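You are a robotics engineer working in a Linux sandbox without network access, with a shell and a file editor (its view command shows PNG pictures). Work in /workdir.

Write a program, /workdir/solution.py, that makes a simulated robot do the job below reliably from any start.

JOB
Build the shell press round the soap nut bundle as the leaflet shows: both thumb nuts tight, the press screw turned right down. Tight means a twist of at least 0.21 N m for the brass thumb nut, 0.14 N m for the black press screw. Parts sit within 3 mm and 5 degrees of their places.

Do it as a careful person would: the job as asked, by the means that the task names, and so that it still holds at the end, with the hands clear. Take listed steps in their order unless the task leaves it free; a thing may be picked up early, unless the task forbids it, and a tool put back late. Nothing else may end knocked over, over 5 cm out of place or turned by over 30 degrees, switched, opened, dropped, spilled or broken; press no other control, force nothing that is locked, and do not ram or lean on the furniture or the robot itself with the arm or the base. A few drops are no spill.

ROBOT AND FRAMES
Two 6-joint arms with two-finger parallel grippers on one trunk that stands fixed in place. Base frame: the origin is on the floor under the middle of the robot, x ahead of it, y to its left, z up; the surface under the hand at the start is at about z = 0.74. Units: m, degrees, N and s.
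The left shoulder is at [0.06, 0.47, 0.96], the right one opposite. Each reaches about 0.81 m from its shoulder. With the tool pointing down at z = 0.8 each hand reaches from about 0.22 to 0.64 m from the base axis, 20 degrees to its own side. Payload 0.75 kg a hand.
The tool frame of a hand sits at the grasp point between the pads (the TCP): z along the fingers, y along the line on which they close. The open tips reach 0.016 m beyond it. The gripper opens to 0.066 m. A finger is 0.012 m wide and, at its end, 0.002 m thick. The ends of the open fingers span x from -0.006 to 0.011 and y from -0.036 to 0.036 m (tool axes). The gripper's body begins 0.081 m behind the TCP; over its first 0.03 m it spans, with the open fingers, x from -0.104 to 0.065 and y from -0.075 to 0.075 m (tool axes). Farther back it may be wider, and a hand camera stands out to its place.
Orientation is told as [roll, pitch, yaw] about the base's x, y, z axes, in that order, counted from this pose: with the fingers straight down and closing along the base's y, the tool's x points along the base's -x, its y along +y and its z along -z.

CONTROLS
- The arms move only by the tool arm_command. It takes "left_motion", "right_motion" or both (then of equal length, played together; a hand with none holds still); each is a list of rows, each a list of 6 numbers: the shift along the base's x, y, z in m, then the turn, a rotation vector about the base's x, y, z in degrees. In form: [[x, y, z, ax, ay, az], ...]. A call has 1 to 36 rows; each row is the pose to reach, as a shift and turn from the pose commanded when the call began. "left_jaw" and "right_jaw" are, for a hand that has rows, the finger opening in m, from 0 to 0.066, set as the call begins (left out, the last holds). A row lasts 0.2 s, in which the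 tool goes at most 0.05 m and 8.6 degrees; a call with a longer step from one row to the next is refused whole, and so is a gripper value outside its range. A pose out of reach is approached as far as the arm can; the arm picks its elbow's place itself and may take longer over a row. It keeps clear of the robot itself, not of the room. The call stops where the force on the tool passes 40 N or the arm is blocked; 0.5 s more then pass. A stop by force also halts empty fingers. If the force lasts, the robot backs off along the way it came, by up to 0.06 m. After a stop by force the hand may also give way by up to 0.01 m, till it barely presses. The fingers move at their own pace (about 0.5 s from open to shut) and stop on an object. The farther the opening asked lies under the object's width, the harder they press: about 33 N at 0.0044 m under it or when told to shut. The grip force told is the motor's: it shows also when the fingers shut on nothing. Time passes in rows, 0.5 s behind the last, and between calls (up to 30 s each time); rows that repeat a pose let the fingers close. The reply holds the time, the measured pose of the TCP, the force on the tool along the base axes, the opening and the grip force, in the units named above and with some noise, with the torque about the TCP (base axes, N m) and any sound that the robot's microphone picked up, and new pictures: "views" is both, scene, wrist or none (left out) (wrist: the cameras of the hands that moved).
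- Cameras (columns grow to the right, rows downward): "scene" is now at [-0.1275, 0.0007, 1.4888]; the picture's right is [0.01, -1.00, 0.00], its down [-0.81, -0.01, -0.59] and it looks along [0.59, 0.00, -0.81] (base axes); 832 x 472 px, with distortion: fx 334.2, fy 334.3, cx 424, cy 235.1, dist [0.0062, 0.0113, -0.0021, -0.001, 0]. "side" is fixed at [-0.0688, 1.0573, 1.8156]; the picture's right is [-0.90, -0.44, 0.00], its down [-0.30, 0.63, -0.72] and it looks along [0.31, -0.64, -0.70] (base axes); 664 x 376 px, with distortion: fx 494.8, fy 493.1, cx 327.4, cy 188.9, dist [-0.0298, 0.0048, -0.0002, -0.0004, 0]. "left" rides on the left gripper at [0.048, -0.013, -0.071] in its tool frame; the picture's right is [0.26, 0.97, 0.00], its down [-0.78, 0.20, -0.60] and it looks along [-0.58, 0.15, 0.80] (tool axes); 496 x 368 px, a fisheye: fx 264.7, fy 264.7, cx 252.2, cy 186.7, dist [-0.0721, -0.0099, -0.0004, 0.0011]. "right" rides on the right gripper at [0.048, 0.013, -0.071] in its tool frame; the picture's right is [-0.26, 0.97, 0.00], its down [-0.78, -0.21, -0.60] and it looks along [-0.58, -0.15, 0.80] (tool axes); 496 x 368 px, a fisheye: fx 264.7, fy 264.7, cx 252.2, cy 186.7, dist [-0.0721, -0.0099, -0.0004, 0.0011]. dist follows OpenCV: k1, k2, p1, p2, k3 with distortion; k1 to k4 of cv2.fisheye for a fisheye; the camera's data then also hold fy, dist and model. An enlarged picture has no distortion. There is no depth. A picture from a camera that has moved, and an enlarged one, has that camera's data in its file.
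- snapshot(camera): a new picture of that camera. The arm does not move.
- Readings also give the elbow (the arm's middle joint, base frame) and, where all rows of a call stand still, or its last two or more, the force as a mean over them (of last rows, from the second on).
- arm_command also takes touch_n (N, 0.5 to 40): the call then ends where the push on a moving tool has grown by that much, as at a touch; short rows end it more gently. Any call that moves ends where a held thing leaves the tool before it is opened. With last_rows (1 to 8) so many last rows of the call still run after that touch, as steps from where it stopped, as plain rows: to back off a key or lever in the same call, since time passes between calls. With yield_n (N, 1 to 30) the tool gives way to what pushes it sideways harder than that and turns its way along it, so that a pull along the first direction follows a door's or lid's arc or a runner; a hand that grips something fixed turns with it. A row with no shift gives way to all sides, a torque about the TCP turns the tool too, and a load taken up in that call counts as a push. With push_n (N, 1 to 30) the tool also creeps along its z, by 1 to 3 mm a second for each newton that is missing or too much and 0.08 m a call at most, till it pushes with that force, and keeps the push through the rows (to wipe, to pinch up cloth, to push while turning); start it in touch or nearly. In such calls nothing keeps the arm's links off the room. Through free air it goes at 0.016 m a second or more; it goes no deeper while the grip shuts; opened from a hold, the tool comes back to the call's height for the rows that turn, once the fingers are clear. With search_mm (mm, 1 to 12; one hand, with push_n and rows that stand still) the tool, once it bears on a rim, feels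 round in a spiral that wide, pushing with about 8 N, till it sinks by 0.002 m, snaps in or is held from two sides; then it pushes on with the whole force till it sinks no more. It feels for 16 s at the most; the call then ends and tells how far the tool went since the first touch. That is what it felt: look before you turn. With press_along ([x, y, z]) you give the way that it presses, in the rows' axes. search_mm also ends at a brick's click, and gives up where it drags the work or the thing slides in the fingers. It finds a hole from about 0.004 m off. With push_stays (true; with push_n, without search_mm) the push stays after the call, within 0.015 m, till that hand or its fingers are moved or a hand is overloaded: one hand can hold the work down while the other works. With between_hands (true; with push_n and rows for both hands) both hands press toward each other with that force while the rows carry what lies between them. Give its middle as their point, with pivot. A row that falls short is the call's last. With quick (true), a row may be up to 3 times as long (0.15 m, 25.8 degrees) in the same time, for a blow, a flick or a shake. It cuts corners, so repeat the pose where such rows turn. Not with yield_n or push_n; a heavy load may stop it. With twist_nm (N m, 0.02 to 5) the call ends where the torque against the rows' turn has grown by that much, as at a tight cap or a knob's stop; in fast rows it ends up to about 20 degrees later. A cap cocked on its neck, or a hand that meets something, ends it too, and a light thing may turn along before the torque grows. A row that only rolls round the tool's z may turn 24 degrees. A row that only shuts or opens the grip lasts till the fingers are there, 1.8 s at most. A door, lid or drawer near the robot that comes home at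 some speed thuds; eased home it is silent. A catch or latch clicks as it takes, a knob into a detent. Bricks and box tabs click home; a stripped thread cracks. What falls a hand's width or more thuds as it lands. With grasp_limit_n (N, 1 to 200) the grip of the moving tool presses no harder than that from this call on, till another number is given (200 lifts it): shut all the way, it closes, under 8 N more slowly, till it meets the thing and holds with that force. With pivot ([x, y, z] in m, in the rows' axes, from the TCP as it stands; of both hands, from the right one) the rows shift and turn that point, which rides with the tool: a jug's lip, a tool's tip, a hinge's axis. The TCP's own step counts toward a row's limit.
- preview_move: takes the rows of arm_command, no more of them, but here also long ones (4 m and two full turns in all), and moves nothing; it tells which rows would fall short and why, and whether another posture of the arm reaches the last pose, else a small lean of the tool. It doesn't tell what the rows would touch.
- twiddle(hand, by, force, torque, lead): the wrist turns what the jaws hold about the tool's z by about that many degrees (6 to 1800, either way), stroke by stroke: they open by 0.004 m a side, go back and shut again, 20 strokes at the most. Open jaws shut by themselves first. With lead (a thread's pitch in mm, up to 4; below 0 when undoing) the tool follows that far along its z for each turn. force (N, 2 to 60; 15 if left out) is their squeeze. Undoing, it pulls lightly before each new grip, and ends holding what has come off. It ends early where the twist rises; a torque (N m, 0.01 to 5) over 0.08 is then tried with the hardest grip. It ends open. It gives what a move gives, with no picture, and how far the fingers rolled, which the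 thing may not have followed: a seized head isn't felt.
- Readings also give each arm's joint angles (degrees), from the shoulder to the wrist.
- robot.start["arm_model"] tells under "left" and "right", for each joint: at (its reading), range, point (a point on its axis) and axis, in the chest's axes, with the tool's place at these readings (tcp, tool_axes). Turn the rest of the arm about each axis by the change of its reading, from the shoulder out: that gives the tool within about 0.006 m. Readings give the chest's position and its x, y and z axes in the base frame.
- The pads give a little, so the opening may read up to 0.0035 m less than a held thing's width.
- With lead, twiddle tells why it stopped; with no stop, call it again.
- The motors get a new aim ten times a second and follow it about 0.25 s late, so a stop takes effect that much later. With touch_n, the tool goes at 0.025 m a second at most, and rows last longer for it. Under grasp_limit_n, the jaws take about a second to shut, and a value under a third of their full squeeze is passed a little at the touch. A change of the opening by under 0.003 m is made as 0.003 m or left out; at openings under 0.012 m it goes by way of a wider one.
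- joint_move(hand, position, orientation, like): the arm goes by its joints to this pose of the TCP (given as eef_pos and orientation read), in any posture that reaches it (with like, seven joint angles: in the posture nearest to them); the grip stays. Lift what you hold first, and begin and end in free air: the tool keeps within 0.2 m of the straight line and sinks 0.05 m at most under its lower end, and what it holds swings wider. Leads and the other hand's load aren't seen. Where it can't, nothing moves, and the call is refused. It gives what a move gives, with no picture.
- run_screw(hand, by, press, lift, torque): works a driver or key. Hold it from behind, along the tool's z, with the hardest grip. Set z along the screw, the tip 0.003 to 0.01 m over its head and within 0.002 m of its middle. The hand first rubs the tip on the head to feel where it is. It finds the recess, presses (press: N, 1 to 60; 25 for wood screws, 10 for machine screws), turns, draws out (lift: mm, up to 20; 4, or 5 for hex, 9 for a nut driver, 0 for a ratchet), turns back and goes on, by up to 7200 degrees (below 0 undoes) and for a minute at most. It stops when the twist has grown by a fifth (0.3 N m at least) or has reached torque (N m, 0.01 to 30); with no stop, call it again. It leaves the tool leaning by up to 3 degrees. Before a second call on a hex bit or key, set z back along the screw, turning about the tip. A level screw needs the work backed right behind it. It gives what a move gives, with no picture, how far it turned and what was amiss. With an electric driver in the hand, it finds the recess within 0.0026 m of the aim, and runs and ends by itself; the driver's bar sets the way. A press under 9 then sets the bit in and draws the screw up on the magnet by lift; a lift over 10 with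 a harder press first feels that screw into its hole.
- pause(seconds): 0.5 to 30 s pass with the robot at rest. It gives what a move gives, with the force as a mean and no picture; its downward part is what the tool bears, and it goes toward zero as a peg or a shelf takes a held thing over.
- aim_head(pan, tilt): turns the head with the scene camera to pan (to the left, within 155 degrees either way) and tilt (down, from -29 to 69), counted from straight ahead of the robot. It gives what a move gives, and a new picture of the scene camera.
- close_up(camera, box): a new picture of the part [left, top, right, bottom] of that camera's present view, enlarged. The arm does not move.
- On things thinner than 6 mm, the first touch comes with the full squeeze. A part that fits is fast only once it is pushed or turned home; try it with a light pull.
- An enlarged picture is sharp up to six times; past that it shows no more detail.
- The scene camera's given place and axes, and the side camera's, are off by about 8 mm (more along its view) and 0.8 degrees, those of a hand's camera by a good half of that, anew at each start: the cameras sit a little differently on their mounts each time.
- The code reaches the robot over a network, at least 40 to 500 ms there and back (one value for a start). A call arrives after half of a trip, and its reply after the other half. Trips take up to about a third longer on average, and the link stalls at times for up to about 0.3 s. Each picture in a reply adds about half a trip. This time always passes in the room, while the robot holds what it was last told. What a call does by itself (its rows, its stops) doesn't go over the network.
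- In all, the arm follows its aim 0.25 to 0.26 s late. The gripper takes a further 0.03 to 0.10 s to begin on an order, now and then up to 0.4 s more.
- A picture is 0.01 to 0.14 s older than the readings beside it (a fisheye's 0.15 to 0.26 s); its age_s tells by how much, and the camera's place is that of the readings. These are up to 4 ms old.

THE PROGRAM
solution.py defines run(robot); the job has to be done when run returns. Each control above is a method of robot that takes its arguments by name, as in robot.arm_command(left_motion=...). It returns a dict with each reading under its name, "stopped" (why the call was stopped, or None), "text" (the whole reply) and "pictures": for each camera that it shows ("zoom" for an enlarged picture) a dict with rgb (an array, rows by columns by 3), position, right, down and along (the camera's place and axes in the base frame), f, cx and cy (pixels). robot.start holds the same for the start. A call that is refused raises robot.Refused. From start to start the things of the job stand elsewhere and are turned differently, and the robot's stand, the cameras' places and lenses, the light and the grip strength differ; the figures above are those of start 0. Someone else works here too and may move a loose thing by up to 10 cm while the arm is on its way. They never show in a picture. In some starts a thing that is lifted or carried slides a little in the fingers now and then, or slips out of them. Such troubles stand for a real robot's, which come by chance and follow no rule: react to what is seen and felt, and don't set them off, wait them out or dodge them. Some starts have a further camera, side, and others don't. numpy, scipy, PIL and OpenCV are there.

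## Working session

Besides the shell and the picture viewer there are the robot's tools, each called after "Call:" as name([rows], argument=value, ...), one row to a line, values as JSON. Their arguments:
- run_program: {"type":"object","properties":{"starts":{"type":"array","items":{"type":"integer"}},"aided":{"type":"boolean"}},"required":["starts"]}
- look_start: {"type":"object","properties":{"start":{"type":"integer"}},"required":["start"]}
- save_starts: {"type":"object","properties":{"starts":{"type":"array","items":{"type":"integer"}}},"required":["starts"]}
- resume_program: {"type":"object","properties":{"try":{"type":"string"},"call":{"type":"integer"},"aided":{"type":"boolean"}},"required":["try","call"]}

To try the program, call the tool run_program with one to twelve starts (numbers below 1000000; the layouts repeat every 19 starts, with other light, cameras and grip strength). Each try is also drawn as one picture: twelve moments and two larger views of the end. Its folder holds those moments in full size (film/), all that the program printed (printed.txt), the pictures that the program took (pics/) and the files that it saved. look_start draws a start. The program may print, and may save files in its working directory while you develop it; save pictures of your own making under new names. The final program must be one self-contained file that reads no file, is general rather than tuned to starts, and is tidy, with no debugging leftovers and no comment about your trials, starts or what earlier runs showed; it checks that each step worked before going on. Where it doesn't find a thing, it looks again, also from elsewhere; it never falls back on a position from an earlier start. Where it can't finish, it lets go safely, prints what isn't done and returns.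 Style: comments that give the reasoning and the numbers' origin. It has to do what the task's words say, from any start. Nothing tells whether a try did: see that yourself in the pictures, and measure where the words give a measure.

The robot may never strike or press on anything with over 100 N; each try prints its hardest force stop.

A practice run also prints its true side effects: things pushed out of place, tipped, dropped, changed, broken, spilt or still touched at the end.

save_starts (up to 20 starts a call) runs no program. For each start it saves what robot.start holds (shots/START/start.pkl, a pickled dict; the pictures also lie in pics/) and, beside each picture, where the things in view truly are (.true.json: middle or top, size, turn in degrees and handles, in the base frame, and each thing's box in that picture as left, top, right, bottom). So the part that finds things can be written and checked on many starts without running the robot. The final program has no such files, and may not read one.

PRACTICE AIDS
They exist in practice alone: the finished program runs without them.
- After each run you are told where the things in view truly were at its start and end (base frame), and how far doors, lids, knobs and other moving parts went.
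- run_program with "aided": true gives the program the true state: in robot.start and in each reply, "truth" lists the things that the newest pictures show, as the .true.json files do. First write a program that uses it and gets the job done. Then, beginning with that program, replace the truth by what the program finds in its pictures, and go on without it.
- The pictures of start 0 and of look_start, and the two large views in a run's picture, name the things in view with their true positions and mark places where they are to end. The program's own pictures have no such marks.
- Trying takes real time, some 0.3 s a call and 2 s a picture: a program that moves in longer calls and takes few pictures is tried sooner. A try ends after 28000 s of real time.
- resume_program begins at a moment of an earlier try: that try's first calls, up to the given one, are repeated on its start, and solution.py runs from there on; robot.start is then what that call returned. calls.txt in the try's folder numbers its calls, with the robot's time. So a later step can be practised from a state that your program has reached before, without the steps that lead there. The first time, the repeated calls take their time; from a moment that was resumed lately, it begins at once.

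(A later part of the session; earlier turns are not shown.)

```bash
cd /workdir && cat src/eyes.py src/find.py
```

```text
# ----------------------------------------------------------------------------
# Seeing
# ----------------------------------------------------------------------------

class Eyes:
    """Keeps the cell's picture of the world true, with the head camera and the hands' cameras."""

    def __init__(self, motion, cell):
        self.motion, self.cell = motion, cell
        self.head = self.head_pose = None

    def close_up(self, camera, box):
        return self.motion.call('close_up', camera=camera, box=[int(v) for v in box])['pictures']['zoom']

    def calibrate(self, arm):
        """Finds where the camera sits on the hand, from the outline of the fingers."""
        views = [(Picture(self.close_up(arm.name, (120, 70, 390, 290))), arm.camera)]
        fit = Fit(views, arm.fingers, {arm.camera: freedom(5, 0.45)}, []).search().refine(4)
        if fit.support()[0] < 0.5:
            fit.undo()
            raise Setback('the %s camera does not show its fingers' % arm.name)

    def survey(self):
        """Looks over the table with the head camera; both hands must be out of its way."""
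        cell, first = self.cell, self.head_pose is None
        if first:
            self.head = self.motion.call('aim_head', pan=0, tilt=54)['pictures']['scene']
            self.motion.call('pause', seconds=0.5)
        # Four overlapping close-ups cover the work area at 2.7 times the camera's own resolution.
        middles = [np.array([self.head['cx'], self.head['cy']]) + self.head['f'] * np.array(at)
                   for at in itertools.product((-0.3, 0.3), (-0.14, 0.19))]
        half = self.head['f'] * np.array([0.31, 0.176])
        survey = Survey(mosaic([self.close_up('scene', (*(m - half), *(m + half))) for m in middles]))
        if first:
            if not survey.find_board(cell.board):
                raise Setback('the parts board is not in sight')
        else:
            survey.camera.pose = self.head_pose
            survey.find_board_again(cell.board)
        self.head_pose = survey.camera.pose
        scenery = cell.standing()
        if not first and fit_part(survey.view_of(cell.frame), cell.frame, scenery, cell.board, 6, 2, 4) > 0.6:
            survey.strike_out(cell.frame)
        elif survey.find([cell.frame], cell.board, [cell.board]):
            raise Setback('the frame is not in sight')
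        for part in scenery[2:]:
            if not part.fitted:
                part.found = fit_part(survey.view_of(part), part, scenery, cell.board, 3, 6, 10) > (0.55 if part.started else 0.75)
                part.started &= part.found
                part.hang_on(cell.frame if part.started else None)
        self.find_the_rest(survey)

    def survey_from(self, arm):
        """Looks for the missing parts with a hand's camera, in the part of its picture above the fingers."""
        self.look(arm)
        survey = Survey(Picture(self.close_up(arm.name, (50, 20, 450, 250))), arm.camera)
        survey.strike_out_edges(self.cell.board)
        survey.strike_out(self.cell.frame)
        self.find_the_rest(survey)

    def find_the_rest(self, survey):
        known = self.cell.standing()
        for part in known[2:]:
            survey.strike_out(part)
        wanted = [part for part in self.cell.parts if not part.found]
        missing = survey.find(wanted, self.cell.board, known)
        for part in wanted:
            part.found = part not in missing

    def look(self, arm, focus=None):
        """Finds where the hand truly is among the things in view, and what it holds or is about to take."""
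        cell = self.cell
        picture = Picture(self.motion.call('snapshot', camera=arm.name)['pictures'][arm.name])
        views = [(picture, arm.camera)]
        landmarks, doubt = cell.standing(), arm.error.doubt(arm.read)
        Fit(views, landmarks, {arm.hand: doubt}, cell.scenery()).search().refine()
        subject = focus or arm.held
        if subject:
            middle = apply(inv(arm.camera.pose), subject.middle)
            half = np.clip(1.2 * subject.shape.radius / np.linalg.norm(middle) * picture.focal[0], 60, 130)
            centre = np.clip(picture.project(middle), half, picture.size - half)
            views.append((Picture(self.close_up(arm.name, (*(centre - half), *(centre + half)))), arm.camera))
        if arm.held:
            self.find_in_hand(arm, views)
        if focus:
            self.find_focus(focus, views)
        # At last everything at once, as the head camera left each thing a millimetre or so off.
        free = {arm.hand: doubt}
        for body in landmarks[1:]:
            if body.parent is None:
                free[body] = freedom((1, 1, 0.3), (0, 0, 0 if body.shape.round else 0.7))
            elif body.shape.round:
                free[body] = freedom((0.4, 0.4, 0.3))
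        fit = Fit(views, landmarks, free, cell.scenery())
        fit.covariance *= 0.3 ** 2
        if fit.refine().support()[0] < 0.45:
            fit.undo()
            raise Setback('the %s camera does not show what it should' % arm.name)
        arm.error.learn(arm.read, arm.hand.pose, doubt @ np.linalg.inv(fit.information[:6, :6]) @ doubt.T)
        return views

    def find_focus(self, body, views):
        before, scenery = body.local, self.cell.scenery()
        if body.parent is None:
            support = fit_part(views[-1:], body, scenery, self.cell.board, 4, 2 if body is self.cell.frame else 8, 6)
        else:
            spin = {'bridge': 1, 'screw': 20}.get(body.name, 0)
            free = freedom((1.5, 1.5, 2), (3, 3, spin), body.pose[:3, :3], body.middle - body.position)
            support = Fit(views[-1:], [body], {body: free}, scenery).search().refine().support()[0]
        if support < 0.6:
            body.local = before
            raise Setback('the %s is not where it was' % body.name)

    def find_in_hand(self, arm, views):
        """A part mostly sits as it was taken, but it may have slid along the pads or swung between them."""
        part, pad = arm.held, apply(arm.hand.pose, PAD)
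        offers, before = [(0.45, None)], part.local
        for loose in (1, 3, 6):
            part.local = before
            free = freedom((1.2 * loose, 0.7, 1.2 * loose), (1.5, 2.5 * loose, 1.5), arm.hand.pose[:3, :3], pad - part.position)
            fit = Fit(views[-1:], [part], {part: free}, self.cell.scenery()).search().refine()
            offers.append((fit.support()[0] - 0.015 * loose, part.local))
            if offers[-1][0] > 0.8:
                break
        best = max(offers, key=lambda offer: offer[0])[1]
        part.local = before if best is None else best
        if best is None:
            raise Setback('the %s does not show in the hand' % part.name)


# ----------------------------------------------------------------------------
# Finding things in the head camera's picture of the whole table
# ----------------------------------------------------------------------------

def mosaic(tiles):
    """Joins overlapping close-ups of one view; they are exposed differently, so they are blended."""
    f = tiles[0]['f']
    spans = [(np.array([[0, 0], t['rgb'].shape[1::-1]]) - (t['cx'], t['cy'])) * f / t['f'] for t in tiles]
    low, high = np.min(spans, axis=(0, 1)), np.max(spans, axis=(0, 1))
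    size = tuple(int(n) for n in high - low)
    total = np.zeros((size[1], size[0], 4), np.float32)
    for tile in tiles:
        k = f / tile['f']
        rows, columns = (np.minimum(np.arange(n) + 1, n - np.arange(n)).clip(0, 60) for n in tile['rgb'].shape[:2])
        weight = np.outer(rows, columns).astype(np.float32)[..., None]
        onto = np.c_[k * np.eye(2), -low - 0.5 - k * (np.array([tile['cx'], tile['cy']]) - 0.5)]
        total += cv2.warpAffine(np.dstack([tile['rgb'] * weight, weight]), onto, size, flags=cv2.INTER_CUBIC)
    rgb = (total[..., :3] / np.maximum(total[..., 3:], 0.01)).clip(0, 255)
    return Picture({**tiles[0], 'rgb': rgb, 'cx': -low[0], 'cy': -low[1]})


def grid(low, high, step):
    xs, ys = (np.arange(a, b + step / 2, step) for a, b in zip(low, high))
    return np.stack(np.meshgrid(xs, ys), axis=-1).reshape(-1, 2)


def inside_board(board, places):
    """How far the places are inside the board's edge; below zero off the board."""
    flat = (np.asarray(places)[..., :2] - board.position[:2]) @ board.pose[:2, :2]
    return (BOARD_HALF - np.abs(flat)).min(axis=-1)


def surface(board, places):
    return np.where(inside_board(board, places) > 0, BOARD_TOP, TABLE)


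def stood(board, shape, axes, places):
    """Where the shape's origin is when it lies with these axes and its middle over the places."""
    depth = ((shape.skin - shape.middle) @ axes.T)[:, 2].min()
    return np.concatenate([places, (surface(board, places) - depth)[..., None]], axis=-1) - axes @ shape.middle


def support_of(views, body, scenery):
    return Fit(views, [body], {}, scenery).support()


def fit_part(views, part, scenery, board, shift=4.0, tilt=10.0, turn=10.0):
    """Fits a loose part, which may lie tilted. Returns its support: the share of its edges that show."""
    def freedoms(along, up, tilt, turn):
        spin = 0 if part.shape.round else turn
        return np.c_[freedom((along, along, up)),
                     freedom(0, (tilt, tilt, spin), part.pose[:3, :3], part.middle - part.position)]

    Fit(views, [part], {part: freedoms(shift, 2, tilt, turn)}, scenery).search(1500).refine()
    loose, support = part.pose, support_of(views, part, scenery)[0]
    if angle_between(part.axis, UP) < 12 * DEG:
        # Flat on the board or table is the likelier pose, if it explains the edges about as well.
        axes = swing(part.axis, UP) @ loose[:3, :3]
        foot = apply(loose, part.shape.skin[part.shape.skin[:, 2] < 1 * MM])
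        on_board = inside_board(board, foot).max() > 2 * MM
        origin = part.middle - axes @ part.shape.middle
        part.pose = pose((*origin[:2], BOARD_TOP if on_board else TABLE), axes)
        Fit(views, [part], {part: freedoms(2, 1, 0, 2)}, scenery).refine()
        flat = support_of(views, part, scenery)[0]
        if flat > support - 0.04:
            return flat
        part.pose = loose
    return support


def tilts(step):
    """Attitudes of a round part all over the sphere, so many degrees apart."""
    return [rot(UP * a) @ rot([tilt * DEG, 0, 0]) for tilt in range(step, 180, step)
            for a in np.arange(0, 2 * math.pi, step * DEG / math.sin(tilt * DEG))] + [DOWN]


def turn_over(views, part, scenery, board):
    """A tilted part has much the same outline in many attitudes, the bundle most of all. So all are tried
    about its middle, and the one that explains the most edge wins; the less tilted, if they tie."""
    (picture, camera), middle, first = views[0], part.middle, part.pose
    credit = picture.edge_credit(max(2, 0.8 * MM * picture.focal[0] / np.linalg.norm(middle - camera.position)))
    shifts = np.random.default_rng(0).standard_normal((150, 3))
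    scores = []
    for axes in tilts(12):
        part.pose = pose(middle - axes @ part.shape.middle, axes)
        t = Traces(picture, camera, part, [part], {part: freedom(1.5)}, 5)
        earned = picture.look_up(credit, t.pixels + np.einsum('nik,sk->sni', t.motion, shifts), t.layer)
        scores.append(((earned - 0.3).sum(axis=1).max(), part.pose))
    offers = []
    for part.pose in [first] + [T for _, T in sorted(scores, key=lambda item: -item[0])[:4]]:
        fit_part(views, part, scenery, board, 2, 6, 20)
        support, count = support_of(views, part, scenery)
        offers.append(((support - 0.5) * count * (1 + 0.06 * part.axis[2]), support, part.pose))
    _, support, part.pose = max(offers, key=lambda offer: offer[0])
    return support


class Survey:
    """One picture of the work area, in which things are looked for by their outlines.

    What has been found is struck out, so that the rest is sought among the edges left over.
    """

    AREA = (0.20, -0.52), (0.72, 0.52)  # from the robot's base plate to the leaflet, and within reach

    def __init__(self, picture, camera=None):
        self.picture = picture
        self.camera = camera or Body('scene', place=picture.told)
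        self.explained = np.zeros(picture.edges.shape[1:], np.uint8)
        self.credits = {}

    def pixels(self, points):
        return self.picture.project(apply(inv(self.camera.pose), points))

    def view_of(self, body):
        half = (body.shape.radius + 25 * MM) * self.picture.focal[0] / np.linalg.norm(body.middle - self.camera.position)
        return [(self.picture.around(self.pixels(body.middle), half), self.camera)]

    def strike_out(self, body):
        for skin in body.shape.skins:
            outline = cv2.convexHull(self.pixels(apply(body.pose, skin)).round().astype(np.int32))
            cv2.fillConvexPoly(self.explained, outline, 1)
            cv2.polylines(self.explained, [outline], True, 1, 5)

    def strike_out_edges(self, body):
        """For the board: parts lie on it and across its rim, so only its own edges are taken away."""
        t = Traces(self.picture, self.camera, body, [body], {}, 1)
        for k, layer in enumerate(self.picture.edges):
            band = np.zeros(layer.shape, np.uint8)
            for pixel in t.pixels[(t.layer - k + 1) % DIRECTIONS < 3].round().astype(int):
                cv2.circle(band, tuple(pixel.tolist()), 5, 1, -1)
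            layer[band > 0] = False
        self.picture.measure_edges()
        self.credits = {}

    def places(self, board, shape, step):
        """The places of the work area with enough unexplained edge round them to be this shape."""
        places = grid(*self.AREA, step)
        middles = np.c_[places, surface(board, places) + shape.middle[2]]
        places, pixels = (a[self.picture.shows(apply(inv(self.camera.pose), middles))] for a in (places, self.pixels(middles)))
        half = shape.radius * self.picture.focal[0] / ((TABLE - self.camera.position[2]) / self.camera.axis[2])
        left_over = (self.picture.edges.any(axis=0) & (self.explained == 0)).astype(np.float32)
        length = cv2.boxFilter(left_over, -1, (int(2 * half),) * 2, normalize=False)
        behind_board = apply(inv(board.pose), np.c_[places, 0 * places[:, 0]])[:, 1] > BOARD_HALF[1] + 25 * MM
        return places[(self.picture.look_up(length[None], pixels, 0) > 2.5 * half) & ~behind_board]

    def scan(self, shape, poses, tolerance):
        """Scores the shape at many poses, given as (axes, origins) pairs; the best ones come first."""
        if tolerance not in self.credits:
            self.credits[tolerance] = self.picture.edge_credit(tolerance)
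        credit, back = self.credits[tolerance], inv(self.camera.pose)
        focal, centre = self.picture.focal.astype(np.float32), self.picture.centre.astype(np.float32)
        found = []
        for axes, origins in poses:
            # The outline changes little over 15 cm, so one serves a whole block of places.
            blocks = np.floor(origins[:, :2] / 0.15) @ (1, 100)
            for block in np.unique(blocks):
                these = origins[blocks == block]
                trial = Body('trial', shape, pose(these.mean(axis=0), axes))
                t = Traces(self.picture, self.camera, trial, [trial], {}, max(5, 150 * shape.radius))
                if len(t.index) < 12:
                    continue
                points = (apply(back, t.world).astype(np.float32)
                          + ((these - trial.position) @ back[:3, :3].T).astype(np.float32)[:, None])
                pixels = points[..., :2] / points[..., 2:] * focal + centre
                earned = self.picture.look_up(credit, pixels, t.layer)
                score = (earned * (1 - 0.8 * self.picture.look_up(self.explained[None], pixels, 0))).mean(axis=1)
                for _ in range(2):
                    best = np.argmax(score)
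                    found.append((score[best], pose(these[best], axes)))
                    score[np.linalg.norm(these - these[best], axis=1) < 20 * MM] = -1
        return [T for score, T in sorted(found, key=lambda item: -item[0]) if score > 0.12]

    def find_board(self, board):
        """Finds the board, long side towards the robot; as it lies level, it also levels the camera."""
        places = grid((0.40, -0.30), (0.66, 0.30), 10 * MM)
        origins = np.c_[places, np.full(len(places), TABLE)]
        poses = [(rot(UP * turn * DEG), origins) for turn in range(-120, -59, 2)]
        for T in self.scan(board.shape, poses, 9)[:3]:
            board.pose, self.camera.pose = T, self.picture.told
            free = {self.camera: freedom(8, 0.8), board: freedom((10, 10, 0), (0, 0, 2))}
            if Fit([(self.picture, self.camera)], [board], free, [board]).search(1200).refine(4).support()[0] > 0.45:
                self.strike_out_edges(board)
                return True
        return False

    def find_board_again(self, board):
        """The head has not moved, but the board lies loose on the table."""
        view, before = [(self.picture, self.camera)], board.pose
        fit = Fit(view, [board], {board: freedom((4, 4, 0), (0, 0, 1))}, [board]).search(800).refine(4)
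        if fit.support()[0] < 0.45 and not self.find_board(board):
            board.pose = before
        self.strike_out_edges(board)

    def candidates(self, part, board, scenery, toppled):
        """The best few fitted poses of a part, standing or in any attitude, with their support."""
        shape = part.shape
        attitudes = [rot(UP * a) for a in np.arange(0, shape.period, shape.period / shape.turns)]
        if toppled and part.name == 'bridge':  # one end propped up, rolled over an edge, on its side or back
            tips = [(0, 13), (0, 25), (0, -13), (0, -25), (22, 0), (-22, 0), (90, 0), (-90, 0), (180, 0)]
            attitudes = [axes @ rot([roll * DEG, pitch * DEG, 0]) for axes in attitudes for roll, pitch in tips]
        elif toppled:
            attitudes = tilts(22)
        step = max(2.5 * MM, shape.radius / 20)
        places = self.places(board, shape, step)
        poses = [(axes, stood(board, shape, axes, places)) for axes in attitudes]
        results, tried = [], []
        for T in self.scan(shape, poses, 2.5 if step < 3 * MM else 5):
            trial = Body(part.name, shape, T)
            if any(np.linalg.norm(trial.middle - middle) < 15 * MM and angle_between(trial.axis, axis) < 30 * DEG
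                   for middle, axis in tried):
                continue
            tried.append((trial.middle, trial.axis))
            tilt = 0 if part.name == 'frame' else 10
            support = fit_part(self.view_of(trial), trial, scenery + [trial], board, 1.2 * step / MM, tilt, 5)
            results.append((support, trial.pose))
            if len(results) == (6 if toppled else 3):
                break
        return results

    def find(self, parts, board, known):
        """Finds the parts, the clearest first. Returns those that it did not find."""
        missing, known = list(parts), list(known)
        for toppled, enough in ((False, 0.75), (True, 0.68)):
            offers = []
            for part in missing:
                if not any(part.shape is other.shape for _, other, _ in offers):
                    offers += [(support, part, T) for attitude in {False, toppled}
                               for support, T in self.candidates(part, board, known, attitude)]
            for support, like, T in sorted(offers, key=lambda offer: -offer[0]):
                part = next((part for part in missing if part.shape is like.shape), None)
                trial = Body('trial', like.shape, T)
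                if part and support > enough and all(gap(trial, other) > -4 * MM for other in known if other is not board):
                    part.pose = T
                    if part.axis[2] < 0.98 and part.name != 'bridge':
                        turn_over(self.view_of(part), part, known + [part], board)
                    missing.remove(part)
                    known.append(part)
                    self.strike_out(part)
        return missing
```

```bash
cd /workdir && cat src/geom.py src/parts.py
```

```text
import contextlib
import copy
import functools
import itertools
import math

import cv2
import numpy as np
from scipy.ndimage import gaussian_filter1d
from scipy.spatial import ConvexHull
from scipy.spatial.transform import Rotation

MM = 0.001
DEG = math.pi / 180
UP = np.array([0.0, 0.0, 1.0])
DOWN = np.diag([-1.0, 1.0, -1.0])  # the tool's axes at orientation [0, 0, 0]
DIRECTIONS = 12  # edge directions told apart


# ----------------------------------------------------------------------------
# Poses are 4x4 matrices; lengths are metres and angles radians unless marked.
# ----------------------------------------------------------------------------

def unit(v):
    v = np.asarray(v, float)
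    return v / (np.linalg.norm(v, axis=-1, keepdims=True) + 1e-12)


def rot(vector):
    return Rotation.from_rotvec(np.asarray(vector, float)).as_matrix()


def rotvec(matrix):
    return Rotation.from_matrix(matrix[:3, :3]).as_rotvec()


def pose(position=(0, 0, 0), axes=None):
    T = np.eye(4)
    T[:3, 3] = position
    if axes is not None:
        T[:3, :3] = axes
    return T


def inv(T):
    return pose(-T[:3, :3].T @ T[:3, 3], T[:3, :3].T)


def apply(T, points):
    return np.asarray(points, float) @ T[:3, :3].T + T[:3, 3]


def nudged(T, change):
    """T shifted by change[:3] and turned about its own origin by change[3:]."""
    return pose(T[:3, 3] + change[:3], rot(change[3:6]) @ T[:3, :3])


def difference(T, reference):
    """The change that nudges reference onto T."""
    return np.r_[T[:3, 3] - reference[:3, 3], rotvec(T[:3, :3] @ reference[:3, :3].T)]


def shifted(T, shift):
    return pose(T[:3, 3] + shift, T[:3, :3])


def swing(a, b):
    """The smallest rotation that takes direction a to direction b."""
    a, b = unit(a), unit(b)
    axis = np.cross(a, b)
    return rot(unit(axis) * math.atan2(np.linalg.norm(axis), a @ b))


def angle_between(a, b):
    return math.acos(np.clip(unit(a) @ unit(b), -1, 1))


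def heading(v):
    return math.atan2(v[1], v[0])


def wrap(angle):
    return (angle + math.pi) % (2 * math.pi) - math.pi


# ----------------------------------------------------------------------------
# Shapes: the edges that a camera sees of a thing, and the solids that hide them.
# ----------------------------------------------------------------------------

class Shape:
    """Built in millimetres, kept in metres."""

    STEP = 2.0  # mm between edge samples

    def __init__(self, period=None):
        """period: the turn about z after which it looks the same again; None if it is round."""
        self.round = period is None
        self.period = period or 2 * math.pi
        self.turns = 1 if self.round else round(period / (7.5 * DEG if period > 2 else 20 * DEG))
        self.edges = np.zeros((0, 13))  # point, tangent, both faces' normals, 1 if a crease
        self.cones = []                 # x, y, r0, z0, r1, z1: their outline depends on the eye
        self.tubes = []                 # x, y, inner r, outer r, z0, z1
        self.hulls = []                 # half-spaces of convex solids
        self.skins = []                 # points on each solid, for clearances and silhouettes

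    def add(self, points, tangents, first, second, crease):
        columns = [np.broadcast_to(c, points.shape) for c in (points * MM, tangents, first, second)]
        self.edges = np.vstack([self.edges, np.c_[np.hstack(columns), np.full(len(points), crease)]])

    def lathe(self, profile, at=(0, 0), skip=(), smooth=False):
        """A turned surface; the (r, z) profile runs with the material on its left."""
        profile = np.array(profile, float)
        along = unit(np.diff(profile, axis=0))
        normals = np.c_[along[:, 1], -along[:, 0]]
        for i in range(1, len(profile) - 1):
            if i in skip:
                continue
            r, z = profile[i]
            a = np.linspace(0, 2 * math.pi, max(24, int(2 * math.pi * r / self.STEP)), endpoint=False)
            out = np.c_[np.cos(a), np.sin(a), 0 * a]
            faces = [out * n[0] + UP * n[1] for n in normals[i - 1:i + 1]]
            self.add(out * r + [*at, z], np.cross(UP, out), *faces, not smooth)
        for (r0, z0), (r1, z1) in zip(profile, profile[1:]):
            if z1 - z0 > 1.5:
                self.cones.append(np.array([*at, r0, z0, r1, z1]) * MM)
        return self

    def tube(self, inner, outer, z0, z1, at=(0, 0)):
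        self.tubes.append(np.array([*at, inner, outer, z0, z1]) * MM)
        a = np.linspace(0, 2 * math.pi, max(8, int(outer)), endpoint=False)
        heights = np.linspace(z0, z1, 2 + int((z1 - z0) / 8))
        self.skins.append(np.vstack([np.c_[at[0] + outer * np.cos(a), at[1] + outer * np.sin(a), z + 0 * a]
                                     for z in heights]) * MM)
        return self

    def hull(self, points):
        points = np.array(points, float) * MM
        planes = np.unique(ConvexHull(points).equations.round(7), axis=0)
        on = np.abs(points @ planes[:, :3].T + planes[:, 3]) < 1e-6
        ribs = [np.linspace(points[i], points[j], 2 + int(np.linalg.norm(points[i] - points[j]) / (8 * MM)))
                for i, j in itertools.combinations(range(len(points)), 2) if (on[i] & on[j]).sum() > 1]
        self.hulls.append(planes)
        self.skins.append(np.unique(np.vstack(ribs).round(6), axis=0))
        return self

    def skin(self):
        return np.vstack(self.skins)

    def middle(self):
        return (self.skin.min(axis=0) + self.skin.max(axis=0)) / 2

    def radius(self):
        return np.linalg.norm(self.skin - self.middle, axis=1).max()

    def distance(self, points):
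        """How far the nearest of the points is from the solids at least; below zero if inside."""
        gaps = [(points @ planes[:, :3].T + planes[:, 3]).max(axis=1).min() for planes in self.hulls]
        for x, y, inner, outer, z0, z1 in self.tubes:
            r = np.hypot(points[:, 0] - x, points[:, 1] - y)
            sideways = np.maximum(r - outer, inner - r) if inner else r - outer
            gaps.append(np.maximum(sideways, np.maximum(z0 - points[:, 2], points[:, 2] - z1)).min())
        return min(gaps)

    def line(self, a, b, first, second, step=None, crease=True):
        a, b = np.array(a, float), np.array(b, float)
        n = max(2, int(np.linalg.norm(b - a) / (step or self.STEP)))
        self.add(a + np.outer((np.arange(n) + 0.5) / n, b - a), unit(b - a), unit(first), unit(second), crease)
        return self

    def box(self, low, high, radius=0.0, step=None):
        """A block; rounded edges only show where they are its outline, at one of three facets."""
        bounds = np.array([low, high], float)
        axes = np.eye(3)
        facets = np.linspace(0, math.pi / 2, 4 if radius else 2)
        for k, s, t in itertools.product(range(3), (0, 1), (0, 1)):
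            i, j = (k + 1) % 3, (k + 2) % 3
            u, v = axes[i] * (2 * s - 1), axes[j] * (2 * t - 1)
            middle = axes[i] * bounds[s, i] + axes[j] * bounds[t, j] - radius * (u + v)
            normals = [u * math.cos(a) + v * math.sin(a) for a in facets]
            for first, second in zip(normals, normals[1:]):
                at = middle + radius * unit(first + second)
                self.line(at + axes[k] * (low[k] + radius), at + axes[k] * (high[k] - radius),
                          first, second, step, crease=not radius)
        return self.block(bounds[0] + 0.3 * radius, bounds[1] - 0.3 * radius)

    def block(self, low, high):
        return self.hull(list(itertools.product(*zip(low, high))))

    def outline(self, eye):
        """Points, tangents and facing flags of all edges as seen from eye."""
        e = self.edges
        towards = eye - e[:, :3]
        first = np.einsum('ij,ij->i', towards, e[:, 6:9]) > 0
        second = np.einsum('ij,ij->i', towards, e[:, 9:12]) > 0
        points, tangents = [e[:, :3]], [e[:, 3:6]]
        facing = [np.where(e[:, 12] > 0, first | second, first ^ second)]
        for x, y, r0, z0, r1, z1 in self.cones:
            flat = eye[:2] - (x, y)
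            cosine = (r0 + (r1 - r0) * (eye[2] - z0) / (z1 - z0)) / (np.linalg.norm(flat) + 1e-9)
            n = max(1, round((z1 - z0) / MM / self.STEP))
            for side in (-1, 1):
                a = heading(flat) + side * math.acos(np.clip(cosine, -1, 1))
                low = np.array([x + r0 * math.cos(a), y + r0 * math.sin(a), z0])
                high = np.array([x + r1 * math.cos(a), y + r1 * math.sin(a), z1])
                points.append(low + np.outer((np.arange(n) + 0.5) / n, high - low))
                tangents.append(np.tile(unit(high - low), (n, 1)))
                facing.append(np.full(n, abs(cosine) < 1))
        return np.vstack(points), np.vstack(tangents), np.concatenate(facing)

    def hides(self, points, eye, grow):
        """Which of the points this shape, grown by so much, hides from eye."""
        ray = eye - points
        ray[np.abs(ray) < 1e-9] = 1e-9
        hidden = np.zeros(len(points), bool)
        for planes in self.hulls:
            slope = ray @ planes[:, :3].T + 1e-12
            t = (grow - planes[:, 3] - points @ planes[:, :3].T) / slope
            enter = np.where(slope < 0, t, 0).max(axis=1)
            leave = np.where(slope > 0, t, 1).min(axis=1)
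            hidden |= np.maximum(enter, 0) < np.minimum(leave, 1)
        for x, y, inner, outer, z0, z1 in self.tubes:
            ta, tb = (z0 - grow - points[:, 2]) / ray[:, 2], (z1 + grow - points[:, 2]) / ray[:, 2]
            flat = points[:, :2] - (x, y)
            speed = (ray[:, :2] ** 2).sum(axis=1)
            middle = -(flat * ray[:, :2]).sum(axis=1) / speed
            miss = (flat ** 2).sum(axis=1) - middle ** 2 * speed
            half = np.sqrt(np.maximum((outer + grow) ** 2 - miss, 0) / speed)
            enter = np.maximum(np.maximum(np.minimum(ta, tb), middle - half), 0)
            leave = np.minimum(np.minimum(np.maximum(ta, tb), middle + half), 1)
            bore = np.sqrt(np.maximum((inner - grow) ** 2 - miss, 0) / speed) if inner > max(grow, 0) else 0
            hidden |= (enter < leave) & ((enter < middle - bore) | (leave > middle + bore))
        return hidden


# ----------------------------------------------------------------------------
# Pictures
# ----------------------------------------------------------------------------

class Picture:
    def __init__(self, data):
        self.rgb = np.asarray(data['rgb'])
        axes = np.array([data['right'], data['down'], data['along']], float).T
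        self.told = pose(data['position'], Rotation.from_matrix(axes).as_matrix())
        self.focal = np.array([data['f'], data.get('fy', data['f'])], float)
        self.centre = np.array([data['cx'], data['cy']]) - 0.5  # told from the first pixel's corner
        self.model, self.dist = data.get('model'), data.get('dist')
        self.size = np.array(self.rgb.shape[1::-1])
        # The square root evens out the contrast of edges in light and in shade.
        self.tone = cv2.GaussianBlur(np.sqrt(self.rgb.astype(np.float32) * 255 + 400), (0, 0), 0.6)
        self.find_edges()

    def around(self, pixel, half):
        """The square part of the picture round a pixel."""
        left, top = np.clip(pixel - half, 0, self.size - 20).astype(int)
        part = copy.copy(self)
        part.tone = self.tone[top:top + 2 * int(half), left:left + 2 * int(half)]
        part.centre, part.size = self.centre - (left, top), np.array(part.tone.shape[1::-1])
        part.edges = self.edges[:, top:top + 2 * int(half), left:left + 2 * int(half)]
        part.measure_edges()
        return part

    def project(self, points):
        """Pixels of points given in the camera's axes."""
        flat = points[..., :2] / np.maximum(points[..., 2:], 1e-4)
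        r2 = (flat ** 2).sum(axis=-1, keepdims=True)
        if self.model == 'fisheye':
            r = np.sqrt(r2) + 1e-9
            a = np.arctan(r)
            flat = flat / r * a * (1 + sum(k * a ** (2 * i + 2) for i, k in enumerate(self.dist)))
        elif self.model:
            k1, k2, p1, p2, k3 = self.dist
            tangential = np.array([p2, p1])
            flat = flat * (1 + r2 * (k1 + r2 * (k2 + r2 * k3)) + 2 * (flat @ tangential)[..., None]) + r2 * tangential
        return flat * self.focal + self.centre

    def shows(self, points, margin=3):
        pixels = self.project(points)
        ahead = unit(points)[..., 2] > 0.52  # the fisheye's image circle ends 60 degrees off its axis
        return ahead & (pixels > margin).all(axis=-1) & (pixels < self.size - 1 - margin).all(axis=-1)

    def sample(self, pixels, image=None):
        grid = np.ascontiguousarray(pixels, np.float32)
        return cv2.remap(self.tone if image is None else image, grid, None, cv2.INTER_LINEAR,
                         borderMode=cv2.BORDER_REPLICATE)

    def find_edges(self):
        """One layer of edge pixels for each direction; the thresholds follow the picture's grain."""
        smooth = cv2.GaussianBlur(self.tone, (0, 0), 0.7)
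        gx, gy = (cv2.Sobel(smooth, cv2.CV_32F, *order) / 8 for order in ((1, 0), (0, 1)))
        xx, yy, xy = (np.einsum('ijk,ijk->ij', a, b) for a, b in ((gx, gx), (gy, gy), (gx, gy)))
        direction = 0.5 * np.arctan2(2 * xy, xx - yy)
        strength = np.sqrt(0.5 * (xx + yy + np.hypot(xx - yy, 2 * xy)))
        self.grain = max(float(np.percentile(np.append(strength[strength > 0.02], 0), 35)), 0.25)
        dx, dy = ((30 * strength * f(direction)).astype(np.int16) for f in (np.cos, np.sin))
        weak = max(3 * self.grain, 1.2)
        found = cv2.Canny(dx, dy, 30 * weak, 30 * 2 * weak, L2gradient=True) > 0
        self.edges = np.zeros((DIRECTIONS, *found.shape), bool)
        for k, layer in enumerate(self.edges):
            layer[found] = np.abs(np.cos(direction[found] - k * math.pi / DIRECTIONS)) > math.cos(16 * DEG)
        self.measure_edges()

    def measure_edges(self):
        distances = (cv2.distanceTransform((~layer).astype(np.uint8), cv2.DIST_L2, 5) for layer in self.edges)
        self.edge_distance = [np.minimum(distance, 200).astype(np.float16) for distance in distances]

    def edge_credit(self, tolerance):
        """Near 1 on an edge of the right direction, less what clutter would earn there by chance."""
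        credit = np.empty(self.edges.shape, np.float32)
        for k, distance in enumerate(self.edge_distance):
            near = cv2.exp(-0.5 * np.minimum(distance.astype(np.float32) / np.float32(tolerance), 6) ** 2)
            credit[k] = near - 0.7 * cv2.blur(near, (int(10 * tolerance + 20),) * 2)
        credit[:, [0, -1]] = credit[:, :, [0, -1]] = 0  # what falls outside the picture is looked up here
        return credit

    def look_up(self, credit, pixels, layer):
        x = np.clip(pixels[..., 0] + 0.5, 0, self.size[0] - 1).astype(np.int32)
        y = np.clip(pixels[..., 1] + 0.5, 0, self.size[1] - 1).astype(np.int32)
        return credit[layer, y, x]

    def edges_across(self, pixels, normals, reach, keep=5):
        """The strongest edges on a short line across each predicted edge: offsets and weights."""
        steps = np.arange(-reach - 2, reach + 2.1, 0.5)
        line = pixels[:, None] + steps[:, None] * normals[:, None]
        tangents = (normals @ [[0, 1], [-1, 0]])[:, None]
        lanes = [self.sample(line + k * tangents) for k in (-2, -1, 0, 1, 2)]
        across = np.linalg.norm(gaussian_filter1d(sum(lanes) / 5, 1.2, axis=1, order=1), axis=2) * 2
        along = np.linalg.norm(lanes[3] + lanes[4] - lanes[0] - lanes[1], axis=2) / 6
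        low, mid, high = across[:, :-2], across[:, 1:-1], across[:, 2:]
        offsets = steps[1:-1] + 0.25 * (low - high) / np.minimum(low + high - 2 * mid, -1e-6)
        contrast = np.maximum(mid - 1.2 * self.grain, 0)
        weights = contrast / (contrast + 1.5) * np.exp(-6 * (along[:, 1:-1] / (mid + 1e-6)) ** 2)
        weights *= (mid > low) & (mid >= high) & (np.abs(steps[1:-1]) <= reach)
        best = np.argsort(-weights, axis=1)[:, :keep]
        return np.take_along_axis(offsets, best, 1), np.take_along_axis(weights, best, 1)


# ----------------------------------------------------------------------------
# The kit and the gripper. Sizes are in mm, measured on the parts; each part's origin is the
# middle of its underside.
# ----------------------------------------------------------------------------

TABLE = 0.740
BOARD_TOP = TABLE + 8 * MM
BOARD_HALF = np.array([300, 145]) * MM
POST = 66 * MM  # from the frame's middle to either post
TIP = 16 * MM  # how far the fingers reach beyond the TCP
PAD = np.array([1, 0, 13]) * MM  # where they bear on a part, in the tool's axes


def board_shape():
    shape = Shape(2 * math.pi).box((-300, -145, 0), (300, 145, 8), 2, step=4)
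    for x in (165, 235):  # the bridge's rests
        shape.box((x - 4, -103, 8), (x + 4, -67, 18))
    holder = [(13, 8), (10, 8), (10, 30), (6.5, 30), (6.5, 9)]
    return shape.lathe(holder, at=(200, 80)).tube(6.5, 10, 8, 30, at=(200, 80))


def frame_shape():
    shape = Shape(math.pi).box((-88, -52, 0), (88, 52, 16), 3)
    ring = [(39, 16), (34.4, 16), (34.4, 21), (31.3, 21), (30.3, 20), (30.3, 16), (0, 16)]
    shape.lathe(ring, skip=(1, 3)).tube(30.3, 34.4, 16, 20.6)
    post = [(12, 16), (7, 16), (7, 129.6), (4, 129.6), (4, 149.4), (2.8, 150.6), (0, 150.6)]
    for x in (-66, 66):
        shape.lathe(post, at=(x, 0), skip=(3, 4)).tube(0, 7, 16, 129.6, (x, 0)).tube(0, 4, 129.6, 150, (x, 0))
    return shape


def cup_shape():
    profile = [(0, 0), (29.5, 0), (29.5, 44), (26.5, 44), (26.5, 3)]
    return Shape().lathe(profile).tube(26.5, 29.5, 0, 44).tube(0, 29.5, 0, 3)


def sieve_shape():
    profile = [(0, 0), (24.4, 0), (25.8, 1.4), (25.8, 6), (29.5, 6), (29.5, 16), (25.7, 16), (24.5, 14.8),
               (24.5, 10), (0, 10)]
    return Shape().lathe(profile, skip=(2, 3)).tube(24.9, 29.5, 6, 16).tube(0, 25, 0, 10)


def basket_shape():
    profile = [(22.4, 5), (22.4, 0), (24, 0), (24, 48), (22.4, 48), (22.4, 5)]
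    return Shape().lathe(profile, skip=(1,)).tube(22.4, 24, 0, 48)


def bundle_shape():
    barrel = [(0, 0), (14.8, 0), (18.6, 5), (19.8, 12.5), (19.1, 21.8), (16.5, 27), (9, 30), (0, 30)]
    shape = Shape().lathe(barrel, smooth=True).lathe([(9, 30), (7.5, 30), (5.3, 30), (0, 30)])
    return shape.tube(0, 19, 5, 22).tube(0, 15.5, 0, 27.5).tube(0, 9, 27.5, 30)


def ram_shape():
    profile = [(0, 0), (21, 0), (21, 8), (9, 8), (9, 29), (8, 30), (0, 30)]
    return Shape().lathe(profile, skip=(4,)).tube(0, 21, 0, 8).tube(0, 9, 8, 29.5)


def bridge_shape():
    shape = Shape(math.pi).box((-82, -15, 0), (82, 15, 12))
    for x in (-66, 66):
        shape.lathe([(7, 12), (4.4, 12), (4.4, 11)], at=(x, 0))
    return shape.lathe([(11, 12), (11, 13.4), (7.6, 13.4), (6.3, 12.2), (6.3, 11)], skip=(2,))


def nut_shape():
    profile = [(4.3, 1), (4.3, 0), (7.5, 0), (7.5, 5), (13.8, 5), (13.8, 14), (4.3, 14), (4.3, 13)]
    return Shape().lathe(profile).tube(0, 13.8, 5, 14).tube(0, 7.5, 0, 5)


def screw_shape():
    shape = Shape(math.pi / 3).lathe([(0, 0), (4.6, 0), (5.9, 1.3), (5.9, 38.3)], skip=(2,)).tube(0, 5.9, 0, 38.3)
    # The knob has six lobes, one of them on the x axis, and a 1 mm chamfer on top.
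    a = np.arange(72) * math.pi / 36
    out = np.c_[np.cos(a), np.sin(a), 0 * a]
    r = 21.1 + 1.9 * np.cos(6 * a)[:, None]
    tangents = unit(np.cross(UP, out) * r - out * 6 * 1.9 * np.sin(6 * a)[:, None])
    normals = np.cross(tangents, UP)
    shape.add(out * r + UP * 38.3, tangents, normals, -UP, True)
    shape.add(out * r + UP * 49, tangents, normals, unit(normals + UP), False)
    shape.add(out * (r - 1) + UP * 50, tangents, unit(normals + UP), UP, True)
    for lobe in out[::12]:
        shape.tube(0, 6, 38.3, 49.3, lobe[:2] * 17)
    return shape.tube(0, 19.2, 38.3, 49.3)


def finger_shape(side):
    """In the tool's axes with the jaws shut. Three straight edges outline it in the hand's camera."""
    mirror = np.array([1, side, 1])
    corners = [(x, y, z) for xs, ys, z in (((-1.2, 8.7), (0, 2), 16), ((-23, 21), (6, 28), -45),
                                           ((-23, 23), (4, 28), -81)) for x in xs for y in ys]
    shape = Shape().hull(np.array(corners) * mirror)
    for a, b in (((8.7, 0, 16), (-1.2, 0, 16)), ((-1.2, 0, 16), (-17.6, 4.5, -30)), ((8.7, 1.9, 16), (13.9, 13.2, -10))):
        shape.line(mirror * a, mirror * b, (1, 0, -1), (1, 0, -1), step=1)
    return shape


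def palm_shape(side):
    """The finger rail, the wrist, the unused camera on one side and the fisheye on the other."""
    shape = Shape().block((-30, -75, -111), (30, 75, -81)).block((-35, -45, -235), (35, 45, -111))
    return shape.block((-104, -25, -145), (-30, 25, -81)).block((30, 13 * side - 12, -95), (66, 13 * side + 12, -66))
```

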